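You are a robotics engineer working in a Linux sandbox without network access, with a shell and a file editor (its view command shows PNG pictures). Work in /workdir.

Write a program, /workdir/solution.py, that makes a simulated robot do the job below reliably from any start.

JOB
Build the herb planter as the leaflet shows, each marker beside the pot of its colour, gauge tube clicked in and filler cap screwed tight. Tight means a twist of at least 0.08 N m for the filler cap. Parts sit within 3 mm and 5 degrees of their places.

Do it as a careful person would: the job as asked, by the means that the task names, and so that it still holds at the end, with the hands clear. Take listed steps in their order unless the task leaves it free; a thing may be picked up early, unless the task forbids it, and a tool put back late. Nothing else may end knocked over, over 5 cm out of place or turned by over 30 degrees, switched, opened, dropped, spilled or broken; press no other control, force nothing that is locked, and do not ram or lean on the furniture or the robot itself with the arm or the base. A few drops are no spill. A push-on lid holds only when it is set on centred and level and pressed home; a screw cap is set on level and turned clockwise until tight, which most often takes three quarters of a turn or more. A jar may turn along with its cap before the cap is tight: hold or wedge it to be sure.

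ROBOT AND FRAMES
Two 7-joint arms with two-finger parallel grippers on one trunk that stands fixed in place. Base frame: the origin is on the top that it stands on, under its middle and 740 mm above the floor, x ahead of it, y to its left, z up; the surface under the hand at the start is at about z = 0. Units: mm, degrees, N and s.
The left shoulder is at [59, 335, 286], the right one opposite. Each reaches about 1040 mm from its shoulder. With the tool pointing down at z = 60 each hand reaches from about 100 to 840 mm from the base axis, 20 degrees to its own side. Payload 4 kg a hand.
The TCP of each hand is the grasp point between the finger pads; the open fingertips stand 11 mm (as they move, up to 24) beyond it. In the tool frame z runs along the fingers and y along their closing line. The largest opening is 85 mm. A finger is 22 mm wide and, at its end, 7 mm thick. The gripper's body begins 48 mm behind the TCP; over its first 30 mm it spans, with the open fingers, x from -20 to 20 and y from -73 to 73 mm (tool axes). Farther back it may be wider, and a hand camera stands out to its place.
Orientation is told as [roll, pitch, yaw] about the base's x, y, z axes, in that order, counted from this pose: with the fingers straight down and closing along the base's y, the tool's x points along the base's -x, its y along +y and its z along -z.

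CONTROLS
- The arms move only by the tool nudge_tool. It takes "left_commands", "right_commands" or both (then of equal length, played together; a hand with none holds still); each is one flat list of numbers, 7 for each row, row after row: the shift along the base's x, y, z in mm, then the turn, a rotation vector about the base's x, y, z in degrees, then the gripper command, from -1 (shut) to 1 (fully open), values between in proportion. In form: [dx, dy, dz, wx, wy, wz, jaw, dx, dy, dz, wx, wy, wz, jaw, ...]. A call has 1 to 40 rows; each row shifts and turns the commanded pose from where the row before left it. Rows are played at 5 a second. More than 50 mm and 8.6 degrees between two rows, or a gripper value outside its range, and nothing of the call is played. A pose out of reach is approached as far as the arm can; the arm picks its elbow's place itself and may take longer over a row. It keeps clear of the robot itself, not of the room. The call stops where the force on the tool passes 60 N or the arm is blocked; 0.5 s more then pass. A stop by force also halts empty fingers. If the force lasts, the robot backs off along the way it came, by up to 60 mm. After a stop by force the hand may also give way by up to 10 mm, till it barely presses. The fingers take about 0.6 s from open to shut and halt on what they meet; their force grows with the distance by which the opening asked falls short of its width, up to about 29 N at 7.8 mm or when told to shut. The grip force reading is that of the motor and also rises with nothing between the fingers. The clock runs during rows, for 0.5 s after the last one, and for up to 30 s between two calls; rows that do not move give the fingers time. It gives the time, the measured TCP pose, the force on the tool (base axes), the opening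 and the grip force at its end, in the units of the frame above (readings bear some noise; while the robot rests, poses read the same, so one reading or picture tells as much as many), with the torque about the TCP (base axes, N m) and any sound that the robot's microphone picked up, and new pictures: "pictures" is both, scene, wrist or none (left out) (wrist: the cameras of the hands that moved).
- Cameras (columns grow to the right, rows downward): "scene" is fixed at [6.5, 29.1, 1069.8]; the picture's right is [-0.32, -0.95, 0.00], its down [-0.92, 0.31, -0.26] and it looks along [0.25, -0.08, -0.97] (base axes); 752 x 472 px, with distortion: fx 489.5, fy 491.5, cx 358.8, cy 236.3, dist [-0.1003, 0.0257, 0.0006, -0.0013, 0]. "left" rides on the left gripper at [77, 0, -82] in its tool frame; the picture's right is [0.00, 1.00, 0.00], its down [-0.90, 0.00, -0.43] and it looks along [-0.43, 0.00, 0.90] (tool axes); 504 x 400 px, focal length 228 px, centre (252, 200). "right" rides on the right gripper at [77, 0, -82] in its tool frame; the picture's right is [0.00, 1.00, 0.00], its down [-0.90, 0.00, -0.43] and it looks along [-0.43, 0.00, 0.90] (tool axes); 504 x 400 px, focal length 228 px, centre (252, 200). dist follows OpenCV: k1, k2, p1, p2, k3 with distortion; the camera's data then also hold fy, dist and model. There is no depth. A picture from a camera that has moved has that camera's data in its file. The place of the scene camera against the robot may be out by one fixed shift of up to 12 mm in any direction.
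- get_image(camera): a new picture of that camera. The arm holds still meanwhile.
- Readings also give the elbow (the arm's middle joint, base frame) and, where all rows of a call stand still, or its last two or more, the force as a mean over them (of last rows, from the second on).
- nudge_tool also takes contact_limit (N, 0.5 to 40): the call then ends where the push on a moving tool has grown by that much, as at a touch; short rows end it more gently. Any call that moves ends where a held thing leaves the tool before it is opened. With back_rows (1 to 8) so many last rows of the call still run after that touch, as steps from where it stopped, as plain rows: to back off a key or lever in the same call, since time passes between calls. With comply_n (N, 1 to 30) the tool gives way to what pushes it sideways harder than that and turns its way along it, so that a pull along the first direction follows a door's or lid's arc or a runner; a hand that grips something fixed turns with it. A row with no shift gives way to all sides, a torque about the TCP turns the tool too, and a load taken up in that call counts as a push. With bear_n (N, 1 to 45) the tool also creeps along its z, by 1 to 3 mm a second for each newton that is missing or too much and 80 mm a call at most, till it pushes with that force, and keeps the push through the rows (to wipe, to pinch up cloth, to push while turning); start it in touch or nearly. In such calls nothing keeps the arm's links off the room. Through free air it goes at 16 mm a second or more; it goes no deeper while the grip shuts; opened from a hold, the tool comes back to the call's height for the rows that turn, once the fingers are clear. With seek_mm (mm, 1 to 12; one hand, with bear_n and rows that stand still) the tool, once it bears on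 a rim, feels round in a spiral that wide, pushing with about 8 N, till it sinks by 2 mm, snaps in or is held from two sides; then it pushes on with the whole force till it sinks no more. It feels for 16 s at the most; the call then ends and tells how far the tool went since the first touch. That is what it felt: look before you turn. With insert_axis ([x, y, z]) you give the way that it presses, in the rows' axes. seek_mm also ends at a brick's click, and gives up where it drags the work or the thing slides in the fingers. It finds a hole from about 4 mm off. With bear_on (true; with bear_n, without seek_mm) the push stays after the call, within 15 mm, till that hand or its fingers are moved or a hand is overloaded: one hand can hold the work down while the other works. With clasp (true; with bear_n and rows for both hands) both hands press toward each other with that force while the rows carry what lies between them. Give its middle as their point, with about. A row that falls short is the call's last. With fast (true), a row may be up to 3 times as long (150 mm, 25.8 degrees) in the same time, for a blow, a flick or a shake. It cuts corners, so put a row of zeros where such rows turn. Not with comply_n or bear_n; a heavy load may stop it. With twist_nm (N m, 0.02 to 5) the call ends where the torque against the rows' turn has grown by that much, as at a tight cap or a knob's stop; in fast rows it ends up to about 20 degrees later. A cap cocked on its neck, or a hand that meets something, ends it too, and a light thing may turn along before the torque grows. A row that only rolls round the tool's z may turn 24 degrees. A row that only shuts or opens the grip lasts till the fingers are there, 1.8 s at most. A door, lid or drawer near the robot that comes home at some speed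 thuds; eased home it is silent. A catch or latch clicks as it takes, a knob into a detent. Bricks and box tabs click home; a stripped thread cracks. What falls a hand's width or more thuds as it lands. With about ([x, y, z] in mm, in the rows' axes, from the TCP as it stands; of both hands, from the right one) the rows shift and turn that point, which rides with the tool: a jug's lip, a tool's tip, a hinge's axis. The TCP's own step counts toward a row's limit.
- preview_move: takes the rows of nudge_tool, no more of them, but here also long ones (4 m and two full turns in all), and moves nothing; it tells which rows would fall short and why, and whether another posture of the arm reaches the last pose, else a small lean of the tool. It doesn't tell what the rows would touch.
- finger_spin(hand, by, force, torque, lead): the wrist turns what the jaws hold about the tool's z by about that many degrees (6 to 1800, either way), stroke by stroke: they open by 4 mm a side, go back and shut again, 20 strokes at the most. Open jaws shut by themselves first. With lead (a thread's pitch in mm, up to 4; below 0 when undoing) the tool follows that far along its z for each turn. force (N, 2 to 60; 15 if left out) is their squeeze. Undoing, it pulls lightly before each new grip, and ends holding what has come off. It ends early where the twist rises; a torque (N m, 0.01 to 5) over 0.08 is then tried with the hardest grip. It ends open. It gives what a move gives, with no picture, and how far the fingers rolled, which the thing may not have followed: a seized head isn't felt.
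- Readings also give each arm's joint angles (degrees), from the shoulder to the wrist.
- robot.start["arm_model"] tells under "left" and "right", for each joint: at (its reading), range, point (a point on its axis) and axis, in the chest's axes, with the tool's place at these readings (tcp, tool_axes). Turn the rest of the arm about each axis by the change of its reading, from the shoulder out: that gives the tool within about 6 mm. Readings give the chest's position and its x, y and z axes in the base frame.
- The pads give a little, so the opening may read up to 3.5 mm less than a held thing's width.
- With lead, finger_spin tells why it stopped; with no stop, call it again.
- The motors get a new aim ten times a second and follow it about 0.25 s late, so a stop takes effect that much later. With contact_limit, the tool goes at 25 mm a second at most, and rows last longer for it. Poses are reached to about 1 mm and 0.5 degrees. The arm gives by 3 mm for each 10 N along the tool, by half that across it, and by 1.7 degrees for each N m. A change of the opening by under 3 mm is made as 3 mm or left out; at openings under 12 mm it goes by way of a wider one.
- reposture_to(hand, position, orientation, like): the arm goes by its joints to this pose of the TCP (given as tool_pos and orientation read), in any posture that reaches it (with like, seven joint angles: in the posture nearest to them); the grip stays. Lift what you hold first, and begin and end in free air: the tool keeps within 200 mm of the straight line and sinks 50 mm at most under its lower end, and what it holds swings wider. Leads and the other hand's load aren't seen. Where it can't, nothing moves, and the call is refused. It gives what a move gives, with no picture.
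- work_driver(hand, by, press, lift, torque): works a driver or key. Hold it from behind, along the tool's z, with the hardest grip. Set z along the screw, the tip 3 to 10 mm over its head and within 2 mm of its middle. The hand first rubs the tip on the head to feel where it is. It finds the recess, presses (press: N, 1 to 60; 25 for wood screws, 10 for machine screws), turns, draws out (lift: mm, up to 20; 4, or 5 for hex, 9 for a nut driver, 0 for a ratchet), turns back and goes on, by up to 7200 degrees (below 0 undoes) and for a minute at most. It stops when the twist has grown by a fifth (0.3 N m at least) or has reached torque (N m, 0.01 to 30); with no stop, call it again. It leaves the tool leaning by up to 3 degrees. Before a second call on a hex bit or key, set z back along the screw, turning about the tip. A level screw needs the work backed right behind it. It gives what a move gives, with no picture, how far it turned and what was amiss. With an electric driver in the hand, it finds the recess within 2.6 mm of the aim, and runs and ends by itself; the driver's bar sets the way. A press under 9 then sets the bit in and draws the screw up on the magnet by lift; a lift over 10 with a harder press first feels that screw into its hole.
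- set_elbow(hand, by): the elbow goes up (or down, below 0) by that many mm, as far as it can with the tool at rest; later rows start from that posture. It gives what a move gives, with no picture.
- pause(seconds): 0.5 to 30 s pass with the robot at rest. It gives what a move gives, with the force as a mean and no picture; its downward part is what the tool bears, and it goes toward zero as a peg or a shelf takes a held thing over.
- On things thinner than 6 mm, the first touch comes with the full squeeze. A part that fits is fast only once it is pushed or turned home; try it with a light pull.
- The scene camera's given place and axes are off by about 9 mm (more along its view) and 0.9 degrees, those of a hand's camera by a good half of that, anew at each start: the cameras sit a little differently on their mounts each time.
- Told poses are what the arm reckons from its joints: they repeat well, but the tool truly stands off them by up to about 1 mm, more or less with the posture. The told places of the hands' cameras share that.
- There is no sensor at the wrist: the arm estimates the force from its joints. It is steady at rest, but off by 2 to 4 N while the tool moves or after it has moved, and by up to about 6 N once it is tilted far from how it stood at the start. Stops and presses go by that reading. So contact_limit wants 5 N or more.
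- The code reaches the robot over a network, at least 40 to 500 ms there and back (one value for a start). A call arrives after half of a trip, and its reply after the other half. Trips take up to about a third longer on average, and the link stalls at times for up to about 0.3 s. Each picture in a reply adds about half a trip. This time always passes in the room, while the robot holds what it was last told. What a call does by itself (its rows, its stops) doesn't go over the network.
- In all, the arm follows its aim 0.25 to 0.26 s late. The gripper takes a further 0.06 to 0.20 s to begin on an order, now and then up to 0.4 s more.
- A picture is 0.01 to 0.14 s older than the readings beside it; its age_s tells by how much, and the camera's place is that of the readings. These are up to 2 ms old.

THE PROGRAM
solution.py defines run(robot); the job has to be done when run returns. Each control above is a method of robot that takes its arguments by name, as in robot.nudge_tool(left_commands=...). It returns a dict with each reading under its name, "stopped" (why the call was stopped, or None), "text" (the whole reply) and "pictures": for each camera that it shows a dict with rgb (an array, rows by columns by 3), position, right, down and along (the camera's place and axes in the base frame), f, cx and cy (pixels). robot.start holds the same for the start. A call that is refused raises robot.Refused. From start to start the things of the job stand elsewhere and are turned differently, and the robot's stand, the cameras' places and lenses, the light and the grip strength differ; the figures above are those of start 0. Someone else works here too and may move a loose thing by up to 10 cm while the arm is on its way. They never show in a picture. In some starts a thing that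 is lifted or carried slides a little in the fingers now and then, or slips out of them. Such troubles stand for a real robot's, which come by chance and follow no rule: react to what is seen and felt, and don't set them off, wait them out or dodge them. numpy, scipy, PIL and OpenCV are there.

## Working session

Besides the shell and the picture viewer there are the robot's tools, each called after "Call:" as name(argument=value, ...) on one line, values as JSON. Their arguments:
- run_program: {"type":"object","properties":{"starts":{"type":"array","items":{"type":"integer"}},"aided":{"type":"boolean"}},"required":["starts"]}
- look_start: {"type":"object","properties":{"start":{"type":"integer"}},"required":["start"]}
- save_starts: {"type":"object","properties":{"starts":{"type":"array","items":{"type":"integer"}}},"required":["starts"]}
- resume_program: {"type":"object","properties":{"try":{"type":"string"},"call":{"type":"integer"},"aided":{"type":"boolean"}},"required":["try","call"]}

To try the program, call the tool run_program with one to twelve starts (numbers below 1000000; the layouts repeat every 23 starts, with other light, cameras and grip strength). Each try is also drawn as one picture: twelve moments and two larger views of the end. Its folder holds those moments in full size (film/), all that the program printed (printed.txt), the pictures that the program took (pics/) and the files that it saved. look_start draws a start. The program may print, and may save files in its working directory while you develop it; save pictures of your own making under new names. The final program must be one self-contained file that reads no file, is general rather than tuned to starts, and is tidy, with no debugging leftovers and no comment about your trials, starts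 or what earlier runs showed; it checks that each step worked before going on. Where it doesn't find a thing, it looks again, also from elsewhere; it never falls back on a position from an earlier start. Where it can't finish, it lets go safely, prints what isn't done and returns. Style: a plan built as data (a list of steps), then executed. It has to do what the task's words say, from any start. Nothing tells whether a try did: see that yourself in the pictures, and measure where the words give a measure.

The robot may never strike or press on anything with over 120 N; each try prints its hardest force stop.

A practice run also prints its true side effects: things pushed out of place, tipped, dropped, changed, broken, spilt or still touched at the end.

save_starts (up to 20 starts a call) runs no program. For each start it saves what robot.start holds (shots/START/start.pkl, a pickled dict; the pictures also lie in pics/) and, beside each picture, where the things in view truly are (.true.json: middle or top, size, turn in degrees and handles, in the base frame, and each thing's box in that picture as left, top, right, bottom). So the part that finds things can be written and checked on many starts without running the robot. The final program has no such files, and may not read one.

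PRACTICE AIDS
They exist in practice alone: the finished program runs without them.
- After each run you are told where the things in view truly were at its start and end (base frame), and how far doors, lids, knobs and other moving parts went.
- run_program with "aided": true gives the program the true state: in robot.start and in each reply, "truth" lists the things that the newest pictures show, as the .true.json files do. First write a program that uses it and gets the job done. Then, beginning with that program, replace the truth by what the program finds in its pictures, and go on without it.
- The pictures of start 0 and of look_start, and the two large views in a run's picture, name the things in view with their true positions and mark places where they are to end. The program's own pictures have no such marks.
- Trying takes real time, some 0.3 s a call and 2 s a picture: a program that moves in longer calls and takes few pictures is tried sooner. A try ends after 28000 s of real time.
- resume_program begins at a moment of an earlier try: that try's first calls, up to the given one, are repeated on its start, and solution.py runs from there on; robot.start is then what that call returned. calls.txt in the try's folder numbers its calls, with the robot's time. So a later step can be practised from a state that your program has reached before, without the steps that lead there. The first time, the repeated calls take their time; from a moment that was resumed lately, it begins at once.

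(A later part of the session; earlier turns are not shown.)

```bash
cd /workdir; cat src/65_grasp.py src/80_plan.py src/90_run.py src/x_run.py
```

```text
# ---------------------------------------------------------------- choosing how to hold things

FINGER_HALF, PAD_DEPTH = 11.0, 8.0
CLEARANCES = ((12, 0), (8, 0.2), (6, 0.5), (4, 1.2), (2, 3), (0, 6))    # room beside the fingers in mm, and its cost
WIDE, NARROW = 20.0, 9.0                                        # by how much the fingers open round a part
STEEPEST_LEAN = 50.0


@dataclass
class Hold:
    arm: Arm
    thing: Thing
    inside: Pose                # the thing's pose in the tool's frame
    width: float
    opening: float
    seen: Pose = None           # that pose as the hand's camera makes it out
    level: bool = True          # whether the thing stood upright when it was taken
    troubles: int = 0

    @property
    def narrowest(self):
        """The least opening that the fingers read while they have the thing."""
        return max(self.width - 4, 1.5)

    def tool_for(self, pose):
        """The tool's pose that gives the thing this one; over a lying thing the fingertips keep off the table."""
        tool = pose @ self.inside.inv()
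        lowest = min(tool(hand_points(round(self.width + gap)))[:, 2].min() for gap in (0, NARROW))
        return tool.raised(max(0, 1.2 - lowest) * (pose.tilt > 30))

    def set_downs(self, rest):
        """The poses in which the thing is placed and turned as in rest while the fingers close level."""
        kind, (x, y, z), way = self.thing.kind, self.inside.R[:, 2], heading(rest.R[:, 2])
        erect = -heading((-z, -x))      # the tool's lean at which the thing stands upright
        if abs(y) > 0.7:
            turns = [(way - 90 * np.sign(y), 0)] * int(abs(rest.tilt - 90) < 30)
        elif rest.tilt > 30:
            turns = [(way, erect + rest.tilt), (way + 180, erect - rest.tilt)]
        else:
            first = rest.yaw - (tool_pose((0, 0, 0), 0, erect) @ self.inside).yaw
            turns = [(first + yaw, erect) for yaw in range(0, 360, kind.period or 20)]
        poses = [kind.grounded(tool_pose((0, 0, 0), yaw, lean).R @ self.inside.R).shifted(rest(kind.pivot) * (1, 1, 0))
                 for yaw, lean in turns if abs(wrap(lean)) < STEEPEST_LEAN]
        return [pose for pose in poses if not kind.period or abs(abs(pose.R[2, 0]) - abs(rest.R[2, 0])) < 0.6]

    @property
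    def load(self):
        return [self.inside(lump) for lump in self.thing.kind.shape.lumps()]


def spins(kind, pose):
    """The poses in which a part looks as it does in this one."""
    return [pose @ upright(0, 0, 0, yaw) for yaw in np.arange(0, 360, kind.period or 15)]


def rests(kind, spot, relief, tilt, roll):
    """Poses in which a part has room to stand or lie on a spot."""
    poses = [kind.resting(yaw, tilt, roll).shifted(spot) for yaw in range(0, 360 if tilt else kind.period or 1, 30)]
    return [pose for pose in poses if relief.headroom(pose(kind.skin) * (1, 1, 0), 14).min() > -1]


def standing_grasps(kind, pose):
    for grip in kind.grips:
        for lean, offset in itertools.product(grip.leans, grip.offsets):
            R = tool_pose((0, 0, 0), 0, lean).R
            pad = vec(offset, 0, grip.at + FINGER_HALF * abs(R[0, 2]) - PAD_DEPTH * R[2, 2])
            local = Pose(R, pad - R[:, 2] * (fingertip(grip.width) - PAD_DEPTH))
            tools = [pose @ upright(0, 0, 0, yaw + 90 * (grip.across == 0)) @ local for yaw in range(0, 360, 180 if kind.period else 15)]
            for alike in [[tool] for tool in tools] if kind.period else [tools]:
                yield alike, grip.width, grip.cost + abs(lean) / 20 + abs(offset) / 20


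def lying_grasps(kind, pose):
    floor, skin = pose(kind.hull)[:, 2].min(), pose(kind.skin)
    level = [unit(np.cross(pose.R[:, 2], UP))] if pose.tilt < 165 else [pose.R @ turn(UP * a)[0] for a in range(0, 180, 30)]
    for grip in kind.lying_grips:
        lines = level if grip.across is None else [pose.R[:, grip.across]]
        for line, side, lean in itertools.product(lines, (1, -1), range(-60, 61, 10)):
            if abs(line[2]) > 0.42 or (grip.across == 2 and abs(lean) > 20):
                continue
            x = unit(np.cross(UP, side * line))
            R = np.column_stack([x, side * line, np.cross(x, side * line)]) @ turn([0, lean, 0])
            tips = pose(UP * grip.at) + R[:, 2] * grip.depth
            tips[2] = max(tips[2], floor * (floor > 3) + 1.5 + FINGER_HALF * abs(R[2, 0]) + (grip.width / 2 + 12) * abs(R[2, 1]))
            local = (skin - tips) @ R
            between = local[(np.abs(local[:, 0]) < FINGER_HALF + 0.5) & (local[:, 2] < 0), 1]
            if len(between) and abs(np.ptp(between) - grip.width) < 1.5:
                yield [Pose(R, tips - R[:, 2] * fingertip(grip.width))], grip.width, grip.cost + (lean / 90) ** 2 + 3 * abs(line[2])


def grasps(kind, pose):
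    """Tool poses that take a part as it rests, in groups that hold it alike, each with its width and its cost."""
    return (standing_grasps if pose.tilt < 30 else lying_grasps)(kind, pose)


def overhead(tool, points):
    """The tool raised so far that these points of it are above any loose part."""
    return tool.raised(max(80, TALLEST_PART + 25 - tool(points)[:, 2].min()))


class Planner(Bench):
    """Finds the arm and the grasp that suit both ends of a part's way."""

    def rate(self, arm, tool, width, opening, relief):
        """The cost of holding the tool at this pose and of coming down to it; inf if that cannot be done."""
        joints, strain = arm.inverse(tool)
        if strain > 1:
            return np.inf
        hand = np.vstack([hand_points(round(width)), hand_points(round(opening))])
        above = overhead(tool, hand)
        joints_above, strain_above = arm.inverse(above)
        leeway = min(self.leeway(arm, joints, relief), self.leeway(arm, joints_above, relief))
        if strain_above > 1.15 or leeway < 2 or relief.headroom(above(hand), 14).min() < -10:
            return np.inf
        if leeway < 100:
            leeway = min(leeway, self.leeway(arm, arm.inverse(above.raised(80))[0], relief))
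        fingers, body = tool(hand[hand[:, 2] > -35]), tool(hand[hand[:, 2] <= -35])
        for margin, cost in CLEARANCES:
            if relief.headroom(fingers, margin).min() > 0.5 and relief.headroom(body, margin + 6).min() > 6:
                cost += 2 * sum(arm is other and likeness(tool, pose) > 2.97 and np.linalg.norm(tool.p - pose.p) < 15
                                for other, pose in self.failures)
                return cost + 2 * strain + max(0, 2.5 - leeway / 16) + np.abs(joints - arm.joints).max() / 600
        return np.inf

    def best_goal(self, hold, goals, relief, dislike=lambda tool: 0):
        """The cost of the easiest goal to set a held part down at, and its number."""
        options = [(np.inf, 0)]
        for which, goal in enumerate(goals):
            lean = angle_between(goal.R @ hold.inside.R[2], -UP) / STEEPEST_LEAN
            if lean <= 1:
                tool = hold.tool_for(goal)
                options.append((self.rate(hold.arm, tool, hold.width, hold.width + NARROW, relief) + dislike(tool) + lean ** 2, which))
        return min(options)

    def holds(self, thing, pose, relief):
        """The ways to pick a thing up from a pose, each with its cost, the best first."""
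        found = []
        for arm, (tools, width, cost) in itertools.product(self.arms, grasps(thing.kind, pose)):
            cost += 0.3 * (np.abs(arm.joints - PARKED).max() < 8)
            options = [(self.rate(arm, tool, width, width + gap, relief) + 0.4 * (gap == NARROW), width + gap, tool)
                       for tool in tools for gap in (WIDE, NARROW)]
            extra, opening, tool = min(options, key=lambda option: option[0])
            if extra < np.inf:
                found.append((cost + extra, Hold(arm, thing, tool.inv() @ pose, width, opening, level=pose.tilt < 30)))
        return sorted(found, key=lambda entry: entry[0])

    def choose(self, holds, goals_of, relief, limit=np.inf):
        """The best of the holds for taking its thing to one of its goals, with its cost, if that is under the limit."""
        best = limit, None
        for cost, hold in holds:
            if cost < best[0]:
                best = min(best, (cost + self.best_goal(hold, goals_of(hold), relief)[0], hold), key=RATING)
        return best if best[1] else (np.inf, None)

    def free_spots(self, relief, near):
        """Spots on the table with room all round, the roomiest and nearest first."""
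        spots = self.table(grid(-240, 240, -480, 480, 30))
        room = sum(relief.headroom(spots, margin) > -1 for margin in (56, 76, 96))
        chosen = []
        for i in np.argsort(np.linalg.norm((spots - near)[:, :2], axis=1) - 250 * room):
            if room[i] and all(np.linalg.norm(spots[i] - other) > 70 for other in chosen):
                chosen.append(spots[i])
        return chosen[:12]

    def onward(self, thing, rest, goals, relief):
        """The cost of taking a thing on from where it is set down: to one of the goals, or first onto its foot."""
        holds, standing = self.holds(thing, rest, relief), thing.kind.resting(0).shifted(rest.p * (1, 1, 0))
        if rest.tilt < 30 or thing.kind is TUBE:
            cost = self.choose(holds, lambda hold: goals, relief)[0]
            if rest.tilt < 30 or cost < np.inf:
                return cost
        if rest.tilt > 2 * STEEPEST_LEAN + 10:
            return 10 + min((cost for cost, _ in holds), default=np.inf)
        return 7 + self.choose(holds, lambda hold: hold.set_downs(standing), relief)[0]

    def stopover(self, thing, holds, goals, relief):
        """The cost, the hold and the pose on the table with which a thing goes on best: standing if it can, else lying."""
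        kind, best, spots = thing.kind, (np.inf, None, None), self.free_spots(relief, thing.pose.p)
        further = 2 if kind is TUBE else 7      # the least that the rest of the way costs from a lying pose
        for way in [(0, 0)] + [way for way in kind.lying if 30 < thing.pose.tilt and way[0] < max(thing.pose.tilt - 20, 100)]:
            for spot in spots:
                for rest in rests(kind, spot, relief, *way):
                    cost, hold = self.choose(holds, lambda hold: hold.set_downs(rest), relief, best[0] - (further if way[0] else 1))
                    if hold:
                        cost += abs((hold.set_downs(rest)[0](kind.pivot) - rest(kind.pivot))[2]) / 4
                        best = min(best, (cost + self.onward(thing, rest, goals, relief), hold, rest), key=RATING)
                if best[0] < holds[0][0] + 3 + further * bool(way[0]):
                    return best
        return best

    def route(self, thing, goals):
        """How to hold a thing, and where to set it down first if it goes to the goals better from there."""
        relief = self.relief(thing)
        holds = self.holds(thing, thing.pose, relief)
        if not holds:
            raise Hemmed(f"the fingers have no room round the {thing}")
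        cost, hold = self.choose(holds, lambda hold: goals, relief)
        best = cost + 6 * (thing.pose.tilt > 30 and thing.kind is not TUBE), hold, None     # a fallen part is rather stood up first
        log("   direct cost %.2f" % cost)  #dbg
        if not hold or (thing.pose.tilt > 30 and best[0] > 4.5):
            best = min(best, self.stopover(thing, holds, goals, relief), key=RATING)
            if best[2]: log("   stopover cost %.2f" % best[0], best[2].p, "yaw %.0f tilt %.0f" % (best[2].yaw, best[2].tilt))  #dbg
        if not best[1]:
            raise Hemmed(f"no grasp takes the {thing} to its place")
        return best[1:]

    def drag_route(self, thing):
        """The arm, the pose of its shut fingers on top of a hemmed-in thing, and the shift that gets it into the open."""
        relief, skin, core = self.relief(thing), thing.pose(thing.kind.skin), thing.pose(thing.kind.pivot)
        top = max(skin[np.linalg.norm((skin - core)[:, :2], axis=1) < 18], key=lambda point: point[2] - np.linalg.norm(point - core) / 3)
        best = np.inf, None, None, None
        for angle in range(0, 360, 30):
            shift = 40 * turn(UP * angle)[:, 0]
            blocked = max(np.mean(relief.headroom(skin + shift * share, 0) < -3) for share in (0.5, 1, 1.5))
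            ease = min((cost for cost, _ in self.holds(thing, thing.pose.shifted(shift), relief)), default=12) + 100 * blocked
            ease += 20 * (np.abs(self.table.inv()(core + 3 * shift)[:2]) > (380, 580)).any()
            for arm, yaw, lean in itertools.product(self.arms, range(0, 360, 30), (0, 20, -20, 40, -40) if ease < best[0] else ()):
                R = tool_pose((0, 0, 0), yaw, lean).R
                tool = Pose(R, top + UP * 4 - R[:, 2] * fingertip(0))
                cost = ease + lean / 20 + self.rate(arm, tool, 0, 0, relief) + self.rate(arm, tool.shifted(shift), 0, 0, relief)
                best = min(best, (cost, arm, tool, shift), key=RATING)
        if not best[1]:
            raise Trouble(f"the {thing} is out of the fingers' reach")
        return best[1:]

    def vantage(self, arm, tool, spot, relief, load=()):
        """A pose turned as tool from which the camera sees spot past the fingers, from a little aside."""
        above = overhead(tool, np.vstack([hand_points(round(arm.width)), *load]))
        for ray in ((0, 0, 1), (-0.3, 0, 1), (-0.3, 0.35, 1), (-0.3, -0.35, 1), (-0.5, 0.5, 1), (-0.5, -0.5, 1), (-0.45, 0, 1)):
            sight = tool.R @ unit(vec(*ray))
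            for distance in range(130, 300, 15) if 15 < angle_between(sight, -UP) < 57 else ():
                pose = Pose(tool.R, spot - distance * sight - tool.R @ arm.mount.p)
                joints, strain = arm.inverse(pose)
                onward = [joints, arm.inverse(Pose(tool.R, (*tool.p[:2], max(pose.p[2], above.p[2]))))[0]]
                if (strain < 1.1 and self.leeway(arm, joints, relief) > 25 and self.is_free(arm, joints, relief, load)
                        and self.way_is_free(arm, onward, relief, load)):
                    return pose
        return above


# ---------------------------------------------------------------- the job

@dataclass
class Step:
    part: Thing
    host: Thing
    seat: Pose                  # where the part ends, in the host's frame
    slack: float = 3.0          # how far above its seat the part may come to rest when it is lowered
    finish: str = ""
    placed: bool = False

    @property
    def goal(self):
        return self.host.pose @ self.seat


def make_plan():
    """The leaflet's steps in their order, in stages, and all the things on the table, the easiest to see first."""
    tank, deck = Thing(TANK, "pale"), Thing(DECK, "pale")
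    inside = [Step(Thing(WICK, "felt"), tank, upright(*at, TANK_FLOOR), 8) for at in POT_HOLES.values()]
    inside += [Step(Thing(FLOAT, "red"), tank, upright(*GAUGE_HOLE, TANK_FLOOR), 8)]
    cover = [Step(deck, tank, upright(0, 0, TANK_RIM - DECK_LIP))]
    on_top = [Step(Thing(CAP, "blue"), deck, upright(*FILLER_NECK, DECK_TOP), 8, "screw"),
              Step(Thing(TUBE, "pale"), deck, upright(*GAUGE_HOLE, DECK_TOP - 6.5), 5, "click")]
    on_top += [Step(Thing(POT, colour), deck, upright(*at, DECK_TOP - 27.8), 6) for colour, at in POT_HOLES.items()]
    on_top += [Step(Thing(DOME, "pale"), deck, upright(*at, DECK_TOP + 12), 3.5) for at in POT_HOLES.values()]
    on_top += [Step(Thing(MARKER, colour), deck, upright(*at, DECK_TOP - 15), 6) for colour, at in MARKER_HOLES.items()]
    things = [tank, Thing(FLOAT_RACK, "wood"), Thing(MARKER_RACK, "wood")] + [step.part for step in inside + cover + on_top]
    order = [TANK, DECK, FLOAT_RACK, MARKER_RACK, POT, CAP, FLOAT, DOME, TUBE, MARKER, WICK]
    return [inside, cover, on_top], sorted(things, key=lambda thing: order.index(thing.kind))


def run(robot):
    stages, things = make_plan()
    builder = Builder(robot, things)
    try:
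        builder.survey()
        for steps in stages:
            for _, alike in itertools.groupby(steps, lambda step: step.part.kind):
                builder.carry_out_all(alike)
            if len(steps) > 1:
                builder.inspect(steps)
    except (Trouble, robot.Refused) as trouble:
        print(f"Giving up: {trouble}.")
    try:
        if builder.table:
            builder.leave()
    except (Trouble, robot.Refused) as trouble:
        print(f"The hands could not be parked: {trouble}.")
    undone = [str(step.part) for steps in stages for step in steps if not step.part.built]
    print(f"Not done: {', '.join(undone)}." if undone else "The planter is built.")


def state_of(b):
    return dict(table=(b.table.R, b.table.p), leaflet=(b.leaflet.R, b.leaflet.p), n=b.robot.n,
                arms=[(a.mount.R, a.mount.p, a.tint, a.opening) for a in b.arms],
                things=[(None if t.place is None else (t.place.R, t.place.p), b.things.index(t.host) if t.host else None, t.built) for t in b.things])
def restore(b, s):
    b.table, b.leaflet = Pose(*s['table']), Pose(*s['leaflet']); b.robot.n = s['n']
    for a, (R, p, tint, op) in zip(b.arms, s['arms']): a.mount, a.tint, a.calibrated, a.opening = Pose(R, p), tint, True, op
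    for t, (pl, host, built) in zip(b.things, s['things']):
        t.place, t.host, t.built = None if pl is None else Pose(*pl), None if host is None else b.things[host], built
    tank, deck = b.things[:2]
    if deck.built and tank.host is None: tank.host, tank.place = deck, upright(0, 0, TANK_RIM - DECK_LIP).inv()
ATTEMPTS, WATCHDOG, INJECT, SKIP = 6, 3400, [], ()
PENDING, STEPS = [], []
def inject(b, hold):
    if not PENDING: return
    rng = PENDING.pop(); arm = hold.arm
    h = rng.uniform(5, 80); spin = np.r_[rng.normal(size=2) * rng.choice([1, 8, 12]), 0]
    if hold.thing.kind is DOME: h, spin = 10 + h / 2, rotvec_of(arm.aim.R @ turn([0, rng.choice([-22, 22]), 0]) @ arm.aim.R.T)
    top = arm.aim.raised(h); tilted = Pose(turn(spin) @ top.R, top.p)
    if arm.inverse(top.raised(40))[1] > 1.1: top = arm.aim
    arm.move(top)
    if h > 15 and arm.inverse(tilted.raised(50))[1] < 1: arm.move(tilted); top = tilted
    arm.opening = hold.width + 14
    drift = np.r_[rng.normal(size=2) * rng.choice([2, 10]), 40]
    arm.play(arm.path([top.shifted(drift)], 12), hold=3); arm.aim = arm.told()
    log('   INJECTED from %.0f' % (h + 24), spin, drift)
    if hasattr(b.robot.r, 'kin'):
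        k = hold.thing.kind; b.robot.r.width = 0; b.fallen = k.resting(rng.uniform(0, 360), *k.lying[rng.integers(len(k.lying))]).shifted(b.free_spots(b.relief(), top.p)[0])
    raise Trouble('injected drop')
_make_plan, _survey, _carry_out, _inspect, _run = make_plan, Bench.survey, Builder.carry_out, Builder.inspect, run
def make_plan():
    stages, things = _make_plan(); STEPS[:] = sum(stages, []); return stages, things
class Done(Exception): pass
def survey(b):
    if RESUME: restore(b, pickle.load(open('/workdir/runs/%s/state%02d.pkl' % RESUME, 'rb')))
    else: _survey(b)
    for step in STEPS: step.placed = step.skip = step.part.built
    for i in SKIP: STEPS[i].skip = True
    b.rng = np.random.default_rng(int(abs(b.things[0].pose.p[0]) * 1000))
    b.drops = {int(b.rng.choice(group)) for group in INJECT}
def carry_out(b, step):
    i, robot = STEPS.index(step), b.robot
    if step.skip: return
    if i > LAST: pickle.dump(state_of(b), open('state%02d.pkl' % i, 'wb')); raise Done
    if time.time() - T0 > WATCHDOG - 400: log('OUT OF TIME'); raise Done
    if not b.hold and not hasattr(step, 'saved'): step.saved = pickle.dump(state_of(b), open('state%02d.pkl' % i, 'wb'))
    log('STEP', i, step.part, 'call', robot.n, 't %.0f cpu %.0f real %.0f' % (robot.t, time.process_time(), time.time() - T0))
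    PENDING[:] = [b.rng] * (i in b.drops); b.drops.discard(i)
    try: _carry_out(b, step)
    except Trouble as e: log('GIVEN UP', e); raise
def inspect(b, steps):
    steps = [s for s in steps if s.part.built]
    if steps and not all(s.skip for s in steps): log('INSPECT'); _inspect(b, steps)
Bench.survey, Builder.carry_out, Builder.inspect = survey, carry_out, inspect
Step.__eq__ = lambda a, b: a is b
def run(robot):
    import signal
    try: signal.alarm(WATCHDOG + 120)
    except Exception: pass
    robot = Counted(robot)
    try: _run(robot)
    except Done: pass
    except Exception: log('CRASH', traceback.format_exc())
    log('END', robot.n, robot.t, 'undone', [str(s.part) for s in STEPS if not s.part.built])
```

```bash
cd /workdir; cat src/60_bench.py src/55_table.py src/30_arm.py src/35_hand.py
```

```text
# ---------------------------------------------------------------- what stands where

TALLEST_PART = 85.0


@dataclass(eq=False)
class Thing:
    kind: Kind
    colour: str
    place: Pose = None          # in the base frame, or in its host's; None while it is held or not yet seen
    host: "Thing" = None
    built: bool = False

    @property
    def pose(self):
        return self.place if self.host is None else self.host.pose @ self.place

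    def __str__(self):
        return f"{self.colour} {self.kind.name}" if self.colour in POT_HOLES else self.kind.name


class Bench(Mover):
    """Knows the things on the table, and looks for them."""

    def __init__(self, robot, things):
        super().__init__(robot)
        self.things = things
        self.table = self.leaflet = self.hold = None
        self.ghosts = []        # kinds and places where a close look found nothing
        self.failures = []      # arms and tool poses with which something went wrong
        self.fell_at = None     # where the hand was when it lost the part now in work
        self.studied = None     # the pose that the last close look gave
        self.attempt = None     # the arm and the tool pose now being tried

    def shapes(self, *left_out):
        known = [thing for thing in self.things if thing.place is not None and thing not in left_out]
        return [(LEAFLET, self.leaflet), (STAND, Pose())] + [(thing.kind.shape, thing.pose) for thing in known]

    def parts_of(self, host):
        return [thing for thing in self.things if thing.host is host]

    def relief(self, *left_out):
        return Relief(self.table, self.shapes(*left_out))

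    def skyline(self):
        """The relief for ways across the table, on which a part may stand anywhere."""
        return Relief(self.table, self.shapes(), TALLEST_PART)

    def load(self, arm):
        return self.hold.load if self.hold and self.hold.arm is arm else ()

    def look(self, arm):
        return View(arm, arm.picture())

    def arm_for(self, spot):
        """The hand that is best placed to look at a spot."""
        return min(self.arms, key=lambda arm: (bool(self.load(arm)), abs(np.linalg.norm((spot - arm.shoulder)[:2]) - 450)))

    def take_turn(self, arm):
        """Get the other arm out of this one's way."""
        other = self.other(arm)
        if np.abs(other.joints - PARKED).max() > 8:
            self.travel(other, other.forward(PARKED)[2], self.skyline(), self.load(other))

    def visit(self, arm, spot, distance, dislike, slant=0):
        """Views of spot from above: one, or none where the arm cannot get there."""
        relief = self.skyline()
        pose = self.viewpoint(arm, spot, distance, relief, dislike, slant)
        if pose is None:
            return []
        try:
            self.take_turn(arm)
            self.travel(arm, pose, relief, self.load(arm))
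        except Trouble as trouble:  #dbg:except Trouble:
            log("   visit:", trouble)  #dbg
            return []
        mark(arm, "visit")  #dbg
        return [self.look(arm)]

    def sweep(self, stagger=1):
        """Views of the whole table."""
        stations = [self.table(vec(5 + 80 * stagger * (-1) ** i, y, 0)) for i, y in enumerate(range(-480, 481, 120))]
        views = []
        for arm in self.arms:
            for spot in sorted((spot for spot in stations if (spot[1] > 0) == (arm.side > 0)), key=lambda spot: -abs(spot[1])):
                views += self.visit(arm, spot, 330, lambda yaw: abs(wrap(yaw - 90, 180)) / 30)
        return views

    def look_round(self, arm, stations, slant=0):
        """Views from as many sides as there are stations, each a spot and the distance to keep from it."""
        views, used = [], []
        for spot, distance in stations:
            views += self.visit(arm, spot, distance, lambda yaw: sum(max(0, 85 - abs(wrap(yaw - other))) for other in used) / 10, slant)
            used.append(heading(arm.aim.R[:, 1]) - 90)
        return views

    def circle_round(self, arm, pose):
        """Views of a large thing from four sides and from near and far."""
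        stations = ((190, 50), (290, -50), (190, -50), (240, 50))
        return self.look_round(arm, [(pose(vec(aside, 0, 30)), distance) for distance, aside in stations])

    def places(self, thing, region=None, floor=None):
        """Spots where a thing may rest: on the floor of another thing or on the table, within a circle or anywhere."""
        if floor:
            spots = floor.pose(grid(-108, 108, -82, 82, thing.kind.step) + UP * (DECK_TOP if floor.kind is DECK else TANK_FLOOR))
        else:
            spots = self.table(grid(-395, 395, -590, 590, thing.kind.step)) + UP * (thing.built and thing.pose.p[2])
        return spots if region is None else spots[np.linalg.norm((spots - region[0])[:, :2], axis=1) < region[1]]

    def credit(self, kind, pose):
        """How far a sighting at this pose is to be believed; many an edge looks like a lying wick."""
        ghosts = sum(kind is other and np.linalg.norm(pose(kind.pivot) - spot) < 15 for other, spot in self.ghosts)
        return 0.7 ** (ghosts + (kind is WICK and pose.tilt > 8))

    def blockers(self, group, floor=None):
        """The shapes that may hide like things, which may well stand in a rack or on the given floor."""
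        racks = [thing for thing in self.things if thing.kind in (FLOAT_RACK, MARKER_RACK)]
        return self.shapes(*group, *self.parts_of(group[0]), *racks * (group[0] not in racks), *self.things[:2] * bool(floor))

    def sightings(self, group, views, lying, region=None, floor=None):
        """Poses at which like things show in what the other things leave free of the pictures, each with its score."""
        kind, colour, others = group[0].kind, group[0].colour, self.blockers(group, floor)
        clear, places = [view.without(others) for view in views], self.places(group[0], region, floor)
        furniture = Relief(self.table, [(LEAFLET, self.leaflet)])
        found = [fitted(kind, colour, pose, views, others) for way in ((0, 0), *lying) * bool(len(places))
                 for pose in candidates(kind, colour, clear, turned_poses(kind, *way), places, len(group))]
        return [(score * self.credit(kind, pose), pose) for score, pose in found
                if furniture.headroom(pose(on_axis(kind.core / 2, kind.core)), 6).min() > -14]

    def gather(self, things, views):
        """Look for things all over the table in the pictures; gives those that were not surely seen."""
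        doubtful = []
        for (kind, _), group in itertools.groupby(things, lambda thing: (thing.kind, thing.colour)):
            group = list(group)
            found = distinct(kind, self.sightings(group, views, kind.lying[:kind in (TUBE, MARKER)]))
            if kind.lying and sum(score > kind.sure for score, _ in found) < len(group):
                found = distinct(kind, self.sightings(group, views, kind.lying))
            for view in views:
                view.cache.clear()
            log("   gather", group[0], ' | '.join('%.2f %s %.0f %.0f' % (s, p.p, p.yaw, p.tilt) for s, p in found[:len(group) + 1]))  #dbg
            for thing, (score, pose) in zip(group, found + [(0, None)] * len(group)):
                if score > kind.sure or (thing.place is None and score > 0.6 * kind.sure):
                    thing.place = pose
                if score <= kind.sure:
                    doubtful.append(thing)
        return doubtful

    def weighed(self, thing, sightings, views):
        """Sightings, marked down where they leave colour unexplained, hang in the air or are sunk into something."""
        kind, weighed = thing.kind, []
        solids = Relief(self.table, [(other.kind.shape, other.pose) for other in self.things[:4] if other.place is not None])
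        supports, cores = self.relief(thing), np.array([pose(kind.pivot) for _, pose in sightings])
        shares = np.array([explained(kind, thing.colour, pose, views) for _, pose in sightings])
        for (score, pose), core, share in zip(sightings, cores, shares):
            skin = pose(kind.skin)
            odd = supports.headroom(skin, 4).min() > 8 or (pose.tilt > 8 and solids.headroom(skin, -6).min() < -12)
            weighed.append((score * (1 - 0.5 * odd) * (share / shares[np.linalg.norm(cores - core, axis=1) < 60].max()) ** 2, pose))
        return weighed

    def best_sighting(self, thing, views, region):
        """The likeliest pose of a thing that may have come to rest in any way, with its score."""
        kind, colour, (tank, deck) = thing.kind, thing.colour, self.things[:2]
        floors = (None, deck if deck.built else tank)[:1 + bool(kind.grips and kind is not DECK)]
        found = [entry for floor in floors for entry in self.sightings([thing], views, kind.lying, region, floor)]
        if kind.lying:
            alike = self.shapes(thing, *[other for other in self.things if other.colour != colour])[2:]
            own, others = [view.without(alike) for view in views], self.blockers([thing])
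            loose = [pose for _, pose in sorted(found, key=RATING, reverse=True)[:5]]
            if kind.slender:
                places = np.vstack([self.places(thing, region) + UP * z for z in range(3, 62, 3)])
                loose += candidates(kind, colour, own, propped_poses(kind), places, 2, 0.6)
            found += [(0.88 * score * self.credit(kind, pose), pose)
                      for score, pose in (fitted(kind, colour, pose, views, others, free=True) for pose in loose) if pose.tilt > 12]
            found = self.weighed(thing, sorted(found, key=RATING)[-16:], own)
        for view in views:
            view.cache.clear()
        self.seen = sorted(found, key=RATING, reverse=True)  #dbg
        log("   sighted", thing, len(views), ' | '.join('%.2f %s %.0f %.0f' % (s, p(kind.pivot), p.yaw, p.tilt) for s, p in self.seen[:3]))  #dbg
        return max(found, key=RATING, default=(0, None))

    def locate(self, thing, views, near):
        """Place a thing where the pictures show it near a point; tells if they do."""
        score, pose = self.best_sighting(thing, views, (near, 60))
        if not score or score <= min(thing.kind.sure, thing.kind.plain) * self.credit(thing.kind, pose):
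            return False
        thing.place = pose
        snap("hunt_%s" % thing, views, [(thing.kind.shape, thing.pose)])  #dbg
        return True

    def look_closely(self, thing, near):
        """Look at a spot from all sides for a thing, and see whether the parts beside it still stand; tells if it is there."""
        views = self.look_round(self.arm_for(near), [(near, 235 + np.ptp(thing.kind.hull[:, 0]) / 4)] * 4, 25)
        if len(views) < 2 or not self.locate(thing, views, near):
            return False
        self.studied = thing.place
        for other in self.things:
            if (other.kind.lying and other is not thing and not other.built and other.place is not None
                    and np.linalg.norm(other.pose.p - near) < 90 and edge_share(other.kind.shape, other.pose, views, self.shapes(other)) < 0.2):
                self.locate(other, views, other.pose.p)
        return True

    def hunt(self, thing, around):
        """Look for a thing near a point, then all over the table, and make sure of it from close by; tells if it was seen."""
        kind, spot, views = thing.kind, around * (1, 1, 0), []
        for stagger in (0, 0, 1, -1):
            views += self.sweep(stagger) if stagger else self.look_round(self.arm_for(spot), [(spot, 330)] * 3, 15 * (not views))
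            score, pose = self.best_sighting(thing, views, None if stagger else (spot, 240))
            if score > 0.5 * kind.sure:
                if self.look_closely(thing, pose(kind.pivot)):
                    return True
                self.ghosts.append((kind, pose(kind.pivot)))
        return False

    def survey(self):
        """Find the furniture, the cameras' true seats and all the things."""
        for arm in self.arms:
            arm.move(arm.aim.raised(max(0, 330 - arm.aim.p[2])))
        for arm in self.arms:
            self.swing(arm, arm.forward(OVERLOOKING)[2])
        for arm in self.arms: mark(arm, "park")  #dbg
        overview = [self.look(arm) for arm in self.arms]
        self.table, self.leaflet = find_furniture(overview)
        views = self.sweep()
        spots = self.table(grid(-250, 150, -550, 550, 10))
        for arm in self.arms:
            arm.tint = np.median(np.vstack([sample(view.chroma, view.project(spots)[None])[0][view.shows(spots)]
                                            for view in overview + views if view.arm is arm]), 0)
        tank = self.things[0]
        if self.gather([tank], views):
            views += self.sweep(-1)
            if self.gather([tank], views):
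                raise Trouble("the tank was not found")
        for arm in self.arms[::-1]:
            views += self.circle_round(arm, tank.pose)
        own = {arm: [view for view in views if view.arm is arm] for arm in self.arms}
        for arm in self.arms:
            tank.place = seat_roughly(arm, TANK, tank.pose, own[arm])
            tank.place, = seat_finely(arm, [(TANK.shape, tank.pose)], own[arm], (4, 3, 3, 2, 2, 1.5))
            log("  seat", arm.name, seat(arm), arm.tint)  #dbg
        self.leaflet, _ = refine(LEAFLET, self.leaflet, overview + views, (20, 20, 0, 0, 0, 3), (10, 8, 6, 5, 3, 2, 1.5))
        large = [thing for thing in self.things if thing.kind in (TANK, DECK, POT, CAP)]
        unseen = self.gather(large, views)
        for arm in self.arms:
            seat_finely(arm, [(thing.kind.shape, upright(*thing.pose.p[:2], 0, thing.pose.yaw)) for thing in large
                              if thing not in unseen and thing.pose.tilt < 30], own[arm], (4, 3, 3, 2, 2, 2, 1.5, 1.5))
            log("  seat", arm.name, seat(arm))  #dbg
        doubtful = self.gather([thing for thing in self.things if thing in unseen or thing not in large], views)
        if doubtful:
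            self.gather(doubtful, views + self.sweep(-1))
        snap("survey", views, self.shapes()[2:], 1)  #dbg


def find_furniture(views):
    """The table and the leaflet that stands on it, from pictures that overlook them."""
    shifts = grid(300, 360, -400, 400, 8)
    table = Pose(p=shifts[edge_scores(TABLE, Pose(), shifts, views, 16).argmax()])
    table, _ = refine(TABLE, table, views, (20, 20, 0, 0, 0, 0))
    shifts = grid(100, 300, -200, 200, 8) + table.p
    leaning = [Pose(turn([0, 0, yaw]) @ turn([0, 31, 0]), UP * 6.5) for yaw in range(-8, 9, 2)]
    scores = np.array([edge_scores(LEAFLET, pose, shifts, views, 12) for pose in leaning])
    which, where = np.unravel_index(scores.argmax(), scores.shape)
    leaflet, _ = refine(LEAFLET, leaning[which].shifted(shifts[where]), views, (20, 20, 0, 0, 0, 3))
    return table, leaflet


# ---------------------------------------------------------------- arms

UPPER_ARM, FOREARM, WRIST_TO_TCP = 420.8, 314.4, 309.5
FULL_OPENING = 85.0
MOUNT = Pose(turn([0, -25.5, 0]) @ turn([0, 0, 90]), (77, 0, -82))
OVERLOOKING = vec(0, 0, 0, 55, 0, 105, 0)
PARKED = vec(0, -15, 0, 70, 0, 80, 0)
STRETCHED = vec(0, 20, 0, 85, 0, 75, 0)


class Trouble(Exception):
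    """A step went wrong in a way that another attempt may mend."""


class Lost(Trouble):
    """A thing is not where it was last seen."""

    def __init__(self, thing, around, words=None):
        super().__init__(words or f"the {thing} was not found")
        self.thing, self.around = thing, around


class Missed(Lost):
    """The fingers have not got hold of a thing, and may have moved it."""

    def __init__(self, thing, words):
        super().__init__(thing, thing.pose.p, words)


class Hemmed(Trouble):
    """A part lies so that no grasp gets it on its way."""


def camera_pose(picture):
    u, _, vt = np.linalg.svd(np.array([picture["right"], picture["down"], picture["along"]], float).T)
    return Pose(u @ vt, picture["position"])


def cramp(q):
    """How near the elbow's and the wrist's joints are to their ends: 0 well within them, 1 at them."""
    return max(0, (q[3] - 132) / 10, (abs(q[4]) - 55) / 50, (q[5] - 92) / 20, (32 - q[5]) / 20, (abs(q[6]) - 128) / 37)


class Arm:
    """Moves one arm and keeps track of its commanded pose. Joint angles are signed as on the right arm."""

    def __init__(self, robot, name):
        self.robot, self.name = robot, name
        self.side = 1 if name == "left" else -1
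        self.signs = vec(-self.side, 1, -self.side, 1, -self.side, 1, -self.side)
        self.shoulder = vec(60, 330 * self.side, 285.7)
        self.reply = robot.start
        self.opening = FULL_OPENING
        self.aim = self.told()
        self.refuge = None      # the last pose at which the hand was known to be clear of everything
        self.mount, self.calibrated, self.tint = MOUNT, False, None

    def read(self, what):
        return np.array(self.reply[f"{self.name}_{what}"], float)

    @property
    def width(self):
        return float(self.read("gripper_width"))

    @property
    def joints(self):
        return self.read("joint angles") * self.signs

    def told(self):
        picture = (self.reply.get("pictures") or {}).get(self.name)
        if picture is not None:
            return camera_pose(picture) @ MOUNT.inv()
        spin = Rotation.from_euler("xyz", self.read("orientation"), degrees=True).as_matrix()
        return Pose(spin @ TOOL_DOWN, self.read("tool_pos"))

    def forward(self, q):
        """Elbow, wrist and tool pose at these joint angles."""
        upper = turn([0, 0, q[0]]) @ turn([0, q[1], 0])
        fore = upper @ turn([0, 0, -q[2]]) @ turn([0, q[3], 0])
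        hand = fore @ turn([0, 0, -q[4]]) @ turn([0, q[5], 0]) @ turn([0, 0, 180 - q[6]])
        elbow = self.shoulder + UPPER_ARM * upper[:, 2]
        wrist = elbow + FOREARM * fore[:, 2]
        return elbow, wrist, Pose(hand, wrist + WRIST_TO_TCP * hand[:, 2])

    def inverse(self, tool, swivel=0.0):
        """Joint angles with the elbow up, and their strain: 0 in easy postures, 1 at the joints' ends."""
        out = tool.p - WRIST_TO_TCP * tool.R[:, 2] - self.shoulder
        span, flat = np.linalg.norm(out), np.hypot(*out[:2])
        bend = np.degrees(np.arccos(np.clip((span ** 2 - UPPER_ARM ** 2 - FOREARM ** 2) / (2 * UPPER_ARM * FOREARM), -1, 1)))
        fore = turn([0, 0, -swivel]) @ turn([0, bend, 0])
        x, y, z = UPPER_ARM * UP + FOREARM * fore[:, 2]
        ahead = np.sqrt(max(flat ** 2 - y ** 2, 0))
        q = vec(heading(out) - heading((ahead, y)), heading((out[2], ahead)) - heading((z, x)), swivel, bend, 0, 0, 0)
        M = (turn([0, 0, q[0]]) @ turn([0, q[1], 0]) @ fore).T @ tool.R
        q[4:] = -heading(M[:, 2]), angle_between(M[:, 2], UP), wrap(180 - heading((-M[2, 0], M[2, 1])))
        strain = max(cramp(q), (span - 665) / 50, (abs(q[0]) - 120) / 40, (-self.side * q[0] - 85) / 15, (150 - ahead) / 40,
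                     abs(swivel) / 60)
        if abs(q[6]) > 150 and not swivel and q[1] > 20:        # the elbow swings aside to spare the last joint
            eased = [self.inverse(tool, 1.5 * (limit - q[6] % 360)) for limit in (150, 210)]
            return min((q, strain), *eased, key=lambda posture: posture[1])
        return q, strain

    def play(self, poses, hold=1, picture=False, **options):
        """Send the tool through the poses, one a row; gives the reason if it was stopped."""
        poses = list(poses) + [poses[-1] if poses else self.aim] * hold
        jaw = float(np.clip(2 * self.opening / FULL_OPENING - 1, -1, 1))
        for first in range(0, len(poses), 40):
            rows = []
            for pose in poses[first:first + 40]:
                rows += [*(pose.p - self.aim.p), *rotvec_of(pose.R @ self.aim.R.T), jaw]
                self.aim = pose
            if picture and first + 40 >= len(poses):
                options["pictures"] = "wrist"
            self.reply = self.robot.nudge_tool(**{f"{self.name}_commands": [float(x) for x in rows]}, **options)
            if self.reply["stopped"] or "bear_n" in options:
                self.aim = self.told()
                return self.reply["stopped"]
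        return None

    def path(self, targets, step=25.0):
        """Poses along straight ways through the targets, with a still one at each corner."""
        poses, last = [], self.aim
        for target in targets:
            spin, shift = rotvec_of(target.R @ last.R.T), target.p - last.p
            count = int(max(1, np.ceil(np.linalg.norm(shift) / step), np.ceil(np.linalg.norm(spin) / 8)))
            poses += poses[-1:] + [Pose(turn(spin * t) @ last.R, last.p + t * shift) for t in np.arange(1, count + 1) / count]
            last = target
        return poses

    def arrived(self, target):
        if self.reply["stopped"]:
            self.aim = self.told()
            raise Trouble(f"the {self.name} arm was stopped: {self.reply['stopped']}")
        told = self.told()
        if np.linalg.norm(told.p - target.p) > 6 or np.linalg.norm(rotvec_of(told.R @ target.R.T)) > 3:
            self.aim = told
            log("   short", target.p, six(target, told), self.joints, self.inverse(target))  #dbg
            raise Trouble(f"the {self.name} arm fell short")
        self.aim = target

    def move(self, *targets, step=25.0, picture=False):
        """Go straight from target to target through free air."""
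        self.play(self.path(targets, step), 2 if picture else 1, picture)
        self.arrived(targets[-1])

    def feel(self, target, force, step=3.0):
        """Go straight toward target until something pushes back; gives how far above it the tool has stayed."""
        self.play(self.path([target], step), contact_limit=force)
        return self.told().p[2] - target.p[2]

    def swing(self, target):
        """Go by the joints through free air, into the posture with the elbow up."""
        orientation = Rotation.from_matrix(target.R @ TOOL_DOWN).as_euler("xyz", degrees=True)
        self.reply = self.robot.reposture_to(hand=self.name, position=target.p.tolist(), orientation=orientation.tolist(),
                                             like=(self.inverse(target)[0] * self.signs).tolist())
        self.arrived(target)

    def relax(self):
        """Press no more: the commanded height follows the tool's."""
        self.play([self.aim.raised(self.told().p[2] - self.aim.p[2])], hold=0)

    def grip(self, opening):
        self.opening = float(np.clip(opening, 0, FULL_OPENING))
        self.play([], hold=2)
        return self.width

    def picture(self):
        if self.name not in (self.reply.get("pictures") or {}):
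            self.reply = {**self.reply, **self.robot.get_image(camera=self.name)}
        return self.reply["pictures"][self.name]


# ---------------------------------------------------------------- hand

def fingertip(opening):
    """How far the fingertips stand beyond the TCP."""
    return 11 + 54 * (np.sqrt(1 - ((opening / 2 - 5.1) / 57.15) ** 2) - 0.756)


def hand_pieces(opening):
    """The gripper as frustums along the tool's z; each end is (z, x from, x to, y from, y to)."""
    tip, half, knuckle = fingertip(opening), opening / 2, 66 + opening / 12
    finger = [((tip, -11, 11, half, half + 7), (tip - 7, -11, 11, half, half + 7)),
              ((tip - 7, -11, 11, half, half + 12), (tip - 42, -13, 13, half, half + 15)),
              ((tip - 42, -18, 18, max(half - 4, 1), half + 24), (tip - 55, -18, 18, max(half - 8, 1), half + 34)),
              ((tip - 55, -18, 18, max(half - 8, 1), half + 34), (-72, -20, 20, 5, knuckle)),
              ((-72, -20, 20, 0, knuckle), (-95, -20, 20, 0, 60))]
    mirrored = [tuple((z, x0, x1, -y1, -y0) for z, x0, x1, y0, y1 in ends) for ends in finger]
    return finger + mirrored + [((-70, -32, 32, -40, 40), (-160, -40, 40, -42, 42))]


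CAMERA_BODY = ((-72, 35, 98, -48, 48), (-135, 35, 112, -48, 48))


@functools.lru_cache(None)
def hand_points(opening):
    """Points all over the gripper and its camera, in the tool's frame."""
    points = []
    for ends in hand_pieces(opening) + [CAMERA_BODY]:
        step = 7 if ends[0][0] > -30 else 14
        for z, x0, x1, y0, y1 in np.linspace(*ends, int((ends[0][0] - ends[1][0]) / step / 1.5) + 2):
            xs, ys = np.meshgrid(np.linspace(x0, x1, int((x1 - x0) / step) + 2), np.linspace(y0, y1, int((y1 - y0) / step) + 2))
            points.append(np.c_[xs.ravel(), ys.ravel(), np.full(xs.size, z)])
    return np.vstack(points)
```

```bash
cd /workdir; cat dry.py; cat /tmp/t15.py | head -50; grep -nE "^STEP|TROUBLE|GIVEN|CRASH|END|stopover|drag|INJECTED|UNCONF|OUT OF|visit:|HANGS|refuge| at \[" runs/024_start24/log.txt | head -40; ls runs/024_start24 | head -40
```

```text
"""kinematic dry run: python3 dry.py RUN STATE  (no pictures; vision is taken as right)"""
import sys,os,pickle,time,glob,subprocess
os.makedirs('/tmp/dry',exist_ok=True); os.chdir('/tmp/dry')
src="".join(open(f).read() for f in sorted(glob.glob("/workdir/src/[1-9]*.py"))+["/workdir/src/dbg.py","/workdir/src/"+os.environ.get("X","x_run.py")])
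open('/tmp/dry/all.py','w').write(src) if not os.path.exists('/tmp/dry/all.py') or open('/tmp/dry/all.py').read()!=src else 0
exec(compile(src,'/tmp/dry/all.py','exec'))
snap=mark=told_truth=lambda *a,**k:None
class Fake:
    class Refused(Exception): pass
    def __init__(s):
        s.start={'t':0.}; s.t=0.; s.pose={}; s.w={'left':85.,'right':85.}; s.b=None; s.spun=0; s.worst=0
        s.kin={}
        for h in ('left','right'):
            a=object.__new__(Arm); a.side=1 if h=='left' else -1; a.shoulder=vec(60,330*a.side,285.7); a.signs=vec(-a.side,1,-a.side,1,-a.side,1,-a.side)
            s.kin[h]=a; s.pose[h]=a.forward(PARKED)[2]
        s.start=s.reply()
    def reply(s,stopped=None):
        r={'t':s.t,'stopped':stopped,'text':'left_ click','pictures':{},'heard':'snap'*int(s.t%3<1)}
        for h,p in s.pose.items():
            q,st=s.kin[h].inverse(p); s.worst=max(s.worst,st)
            r.update({h+'_tool_pos':p.p.copy(),h+'_orientation':Rotation.from_matrix(p.R@TOOL_DOWN).as_euler('xyz',degrees=True),h+'_gripper_width':s.w[h],h+'_grip_force':29,h+'_joint angles':q*s.kin[h].signs,h+'_ft_force':np.zeros(3),h+'_ft_torque':vec(0,0,0.5*(s.spun>=540 and s.w[h]<45))})
        return r
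    def nudge_tool(s,left_commands=None,right_commands=None,**k):
        h='left' if left_commands else 'right'; rows=np.reshape(left_commands or right_commands,(-1,7)); assert 1<=len(rows)<=40
        stopped=None
        for r in rows:
            assert np.linalg.norm(r[:3])<=50 and np.linalg.norm(r[3:6])<=8.6 and abs(r[6])<=1,r
            if 'twist_nm' in k:
                s.spun-=r[5]
                if s.spun>540: stopped='torque'; break
            if 'contact_limit' in k and s.floor is not None and s.pose[h].p[2]+r[2]<s.floor: s.pose[h]=Pose(s.pose[h].R,(*s.pose[h].p[:2],s.floor)); stopped='touch'; break
            s.pose[h]=Pose(turn(r[3:6])@s.pose[h].R,s.pose[h].p+r[:3]); s.t+=.2
        s.w[h]=max((rows[-1][6]+1)*42.5,s.width if rows[-1][6]<-.99 else 0); s.t+=.9
        return s.reply(stopped)
    def reposture_to(s,hand,position,orientation,like):
        q0=s.kin[hand].inverse(s.pose[hand])[0]
        s.pose[hand]=Pose(Rotation.from_euler('xyz',orientation,degrees=True).as_matrix()@TOOL_DOWN,position)
        s.t+=1.5+np.abs(s.kin[hand].inverse(s.pose[hand])[0]-q0).max()/19
        return s.reply()
    def pause(s,seconds): s.t+=seconds; return s.reply()
class FV:
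    def __init__(s,arm): s.arm=arm; s.tool=arm.told()
    def without(s,*a): return s
    def shows(s,p): return np.ones(np.shape(p)[:-1],bool)
refine=lambda shape,pose,*a,**k:(pose,.7)
edge_share=judge=lambda *a,**k:.7
Bench.look=lambda self,arm:FV(arm)
Bench.gather=lambda self,*a,**k:[]
def _locate(self,thing,views,near):
    if thing.place is None: thing.place=self.fallen
    return True
Bench.locate=_locate
Bench.best_sighting=lambda self,thing,views,region:(.7,thing.place or self.fallen)
_pick=Builder.grasp
def pick(self,hold): self.robot.r.width=hold.width; self.robot.r.floor=None; return _pick(self,hold)
Builder.grasp=pick
_feel=Arm.feel
def feel(self,target,force,step=3.): self.robot.r.floor=target.p[2]+6 if force==TOUCH else None; return _feel(self,target,force,step)
Arm.feel=feel
if __name__=='__main__':
  for arg in sys.argv[1:]:
    run_,_,n=arg.partition(':'); RESUME,LAST=(run_,int(n or 0)),99
    LOG=open('/tmp/dry/%s.txt'%run_,'w'); f=Fake(); t0=time.time(); run(f)
    L=open('/tmp/dry/%s.txt'%run_).read().split('\n')
    cost=[l.split()[-1][:3] for l in L if 'direct cost' in l]
    print(run_,'%.0fs'%(time.time()-t0),'sim %.0f'%f.t,'strain %.1f'%f.worst,L[-2][:60],' '.join(cost))
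    for i,l in enumerate(L):
        if 'TROUBLE' in l or 'stand aside' in l: print('    ',[x for x in L[:i] if x.startswith('STEP')][-1].split('call')[0],l.strip())
exec(open('/tmp/t13.py').read().split("if __name__")[0])
exec(open('/tmp/t3.py').read().split("for k,((run")[0].split("class Rb")[1].join(["class Rb",""]))
b,thing,views,_,T=case24()
sc,pose=b.best_sighting(thing,views,(vec(*T['centre']),60)); print(sc,pose(DOME.pivot),heading(pose.R[:,2]),pose.tilt)
b.arms=arms(); thing.place=pose; relief=b.relief(thing)
print([(round(c,1),h.arm.name,h.width,round(180-h.tool_for(pose).tilt)) for c,h in b.holds(thing,pose,relief)[:8]])
for tools,width,cost in grasps(DOME,pose):
    t=tools[0]; a=b.arms[0]; q,st=a.inverse(t); hand=np.vstack([hand_points(round(width)),hand_points(round(width+9))]); ab=overhead(t,hand); qa,sa=a.inverse(ab)
    fingers,body=t(hand[hand[:,2]>-35]),t(hand[hand[:,2]<=-35])
    if relief.headroom(body,6).min()>0: print(width,t.R[:,2].round(2),t.R[:,0].round(2),'st %.1f %.1f'%(st,sa),'lee %.0f %.0f'%(b.leeway(a,q,relief),b.leeway(a,qa,relief)),'f %.0f b %.0f above %.0f'%(relief.headroom(fingers,0).min(),relief.headroom(body,6).min(),relief.headroom(ab(hand),14).min()),q)
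try: print(b.drag_route(thing))
except Trouble as e: print(e)
skin,core=thing.pose(DOME.skin),thing.pose(DOME.pivot)
top = max(skin[np.linalg.norm((skin - core)[:, :2], axis=1) < 18], key=lambda point: point[2] - np.linalg.norm(point - core) / 3); print(top)
for yaw in range(0,360,30):
  for lean in (20,40):
    R=tool_pose((0,0,0),yaw,lean).R; t=Pose(R,top+UP*4-R[:,2]*fingertip(0)); a=b.arms[0]; q,st=a.inverse(t); hand=hand_points(0); ab=overhead(t,hand); qa,sa=a.inverse(ab)
    fingers,body=t(hand[hand[:,2]>-35]),t(hand[hand[:,2]<=-35])
    print(yaw,lean,t.R[:,2].round(2),'st %.1f %.1f'%(st,sa),'lee %.0f %.0f'%(b.leeway(a,q,relief),b.leeway(a,qa,relief)),'f %.0f b %.0f above %.0f'%(relief.headroom(fingers,0).min(),relief.headroom(body,6).min(),relief.headroom(ab(hand),14).min()),b.rate(a,t,0,0,relief))
1:STEP 12 dome call 359 t 951 cpu 1 real 1471
2:  TROUBLE the fingers have no room round the dome
6:   stopover cost 3.69 [120.8 188.3   0. ] yaw 0 tilt 0
7:   right at [ 95.1 286.8  24.5] tilt 90 lean 50 width 13.6 opening 33.6 [ 56.9  57.3   0.   95.2 -74.2  52.2 144.6]
13:   back to refuge [150.2 240.4  57.2] [149.5 239.4 140.5]
14:  TROUBLE the right arm has no free way
16:  TROUBLE the right arm has no free way
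18:  TROUBLE the right arm has no free way
20:  TROUBLE the right arm has no free way
22:  TROUBLE the right arm has no free way
23:GIVEN UP the right arm has no free way
28:END 389 1040.7 undone ['dome', 'dome', 'dome', 'dome', 'green marker', 'purple marker', 'yellow marker', 'orange marker']
calls.txt
film
film.png
joints.jsonl
log.txt
meta.jsonl
ov001_hunt_dome.jpg
ov002_hunt_dome.jpg
ov003_hunt_dome.jpg
ov004_hunt_dome.jpg
ov005_refit_dome.jpg
ov006_refit_dome.jpg
ov007_shut_dome.jpg
pics
printed.txt
solution.py
state12.pkl
```

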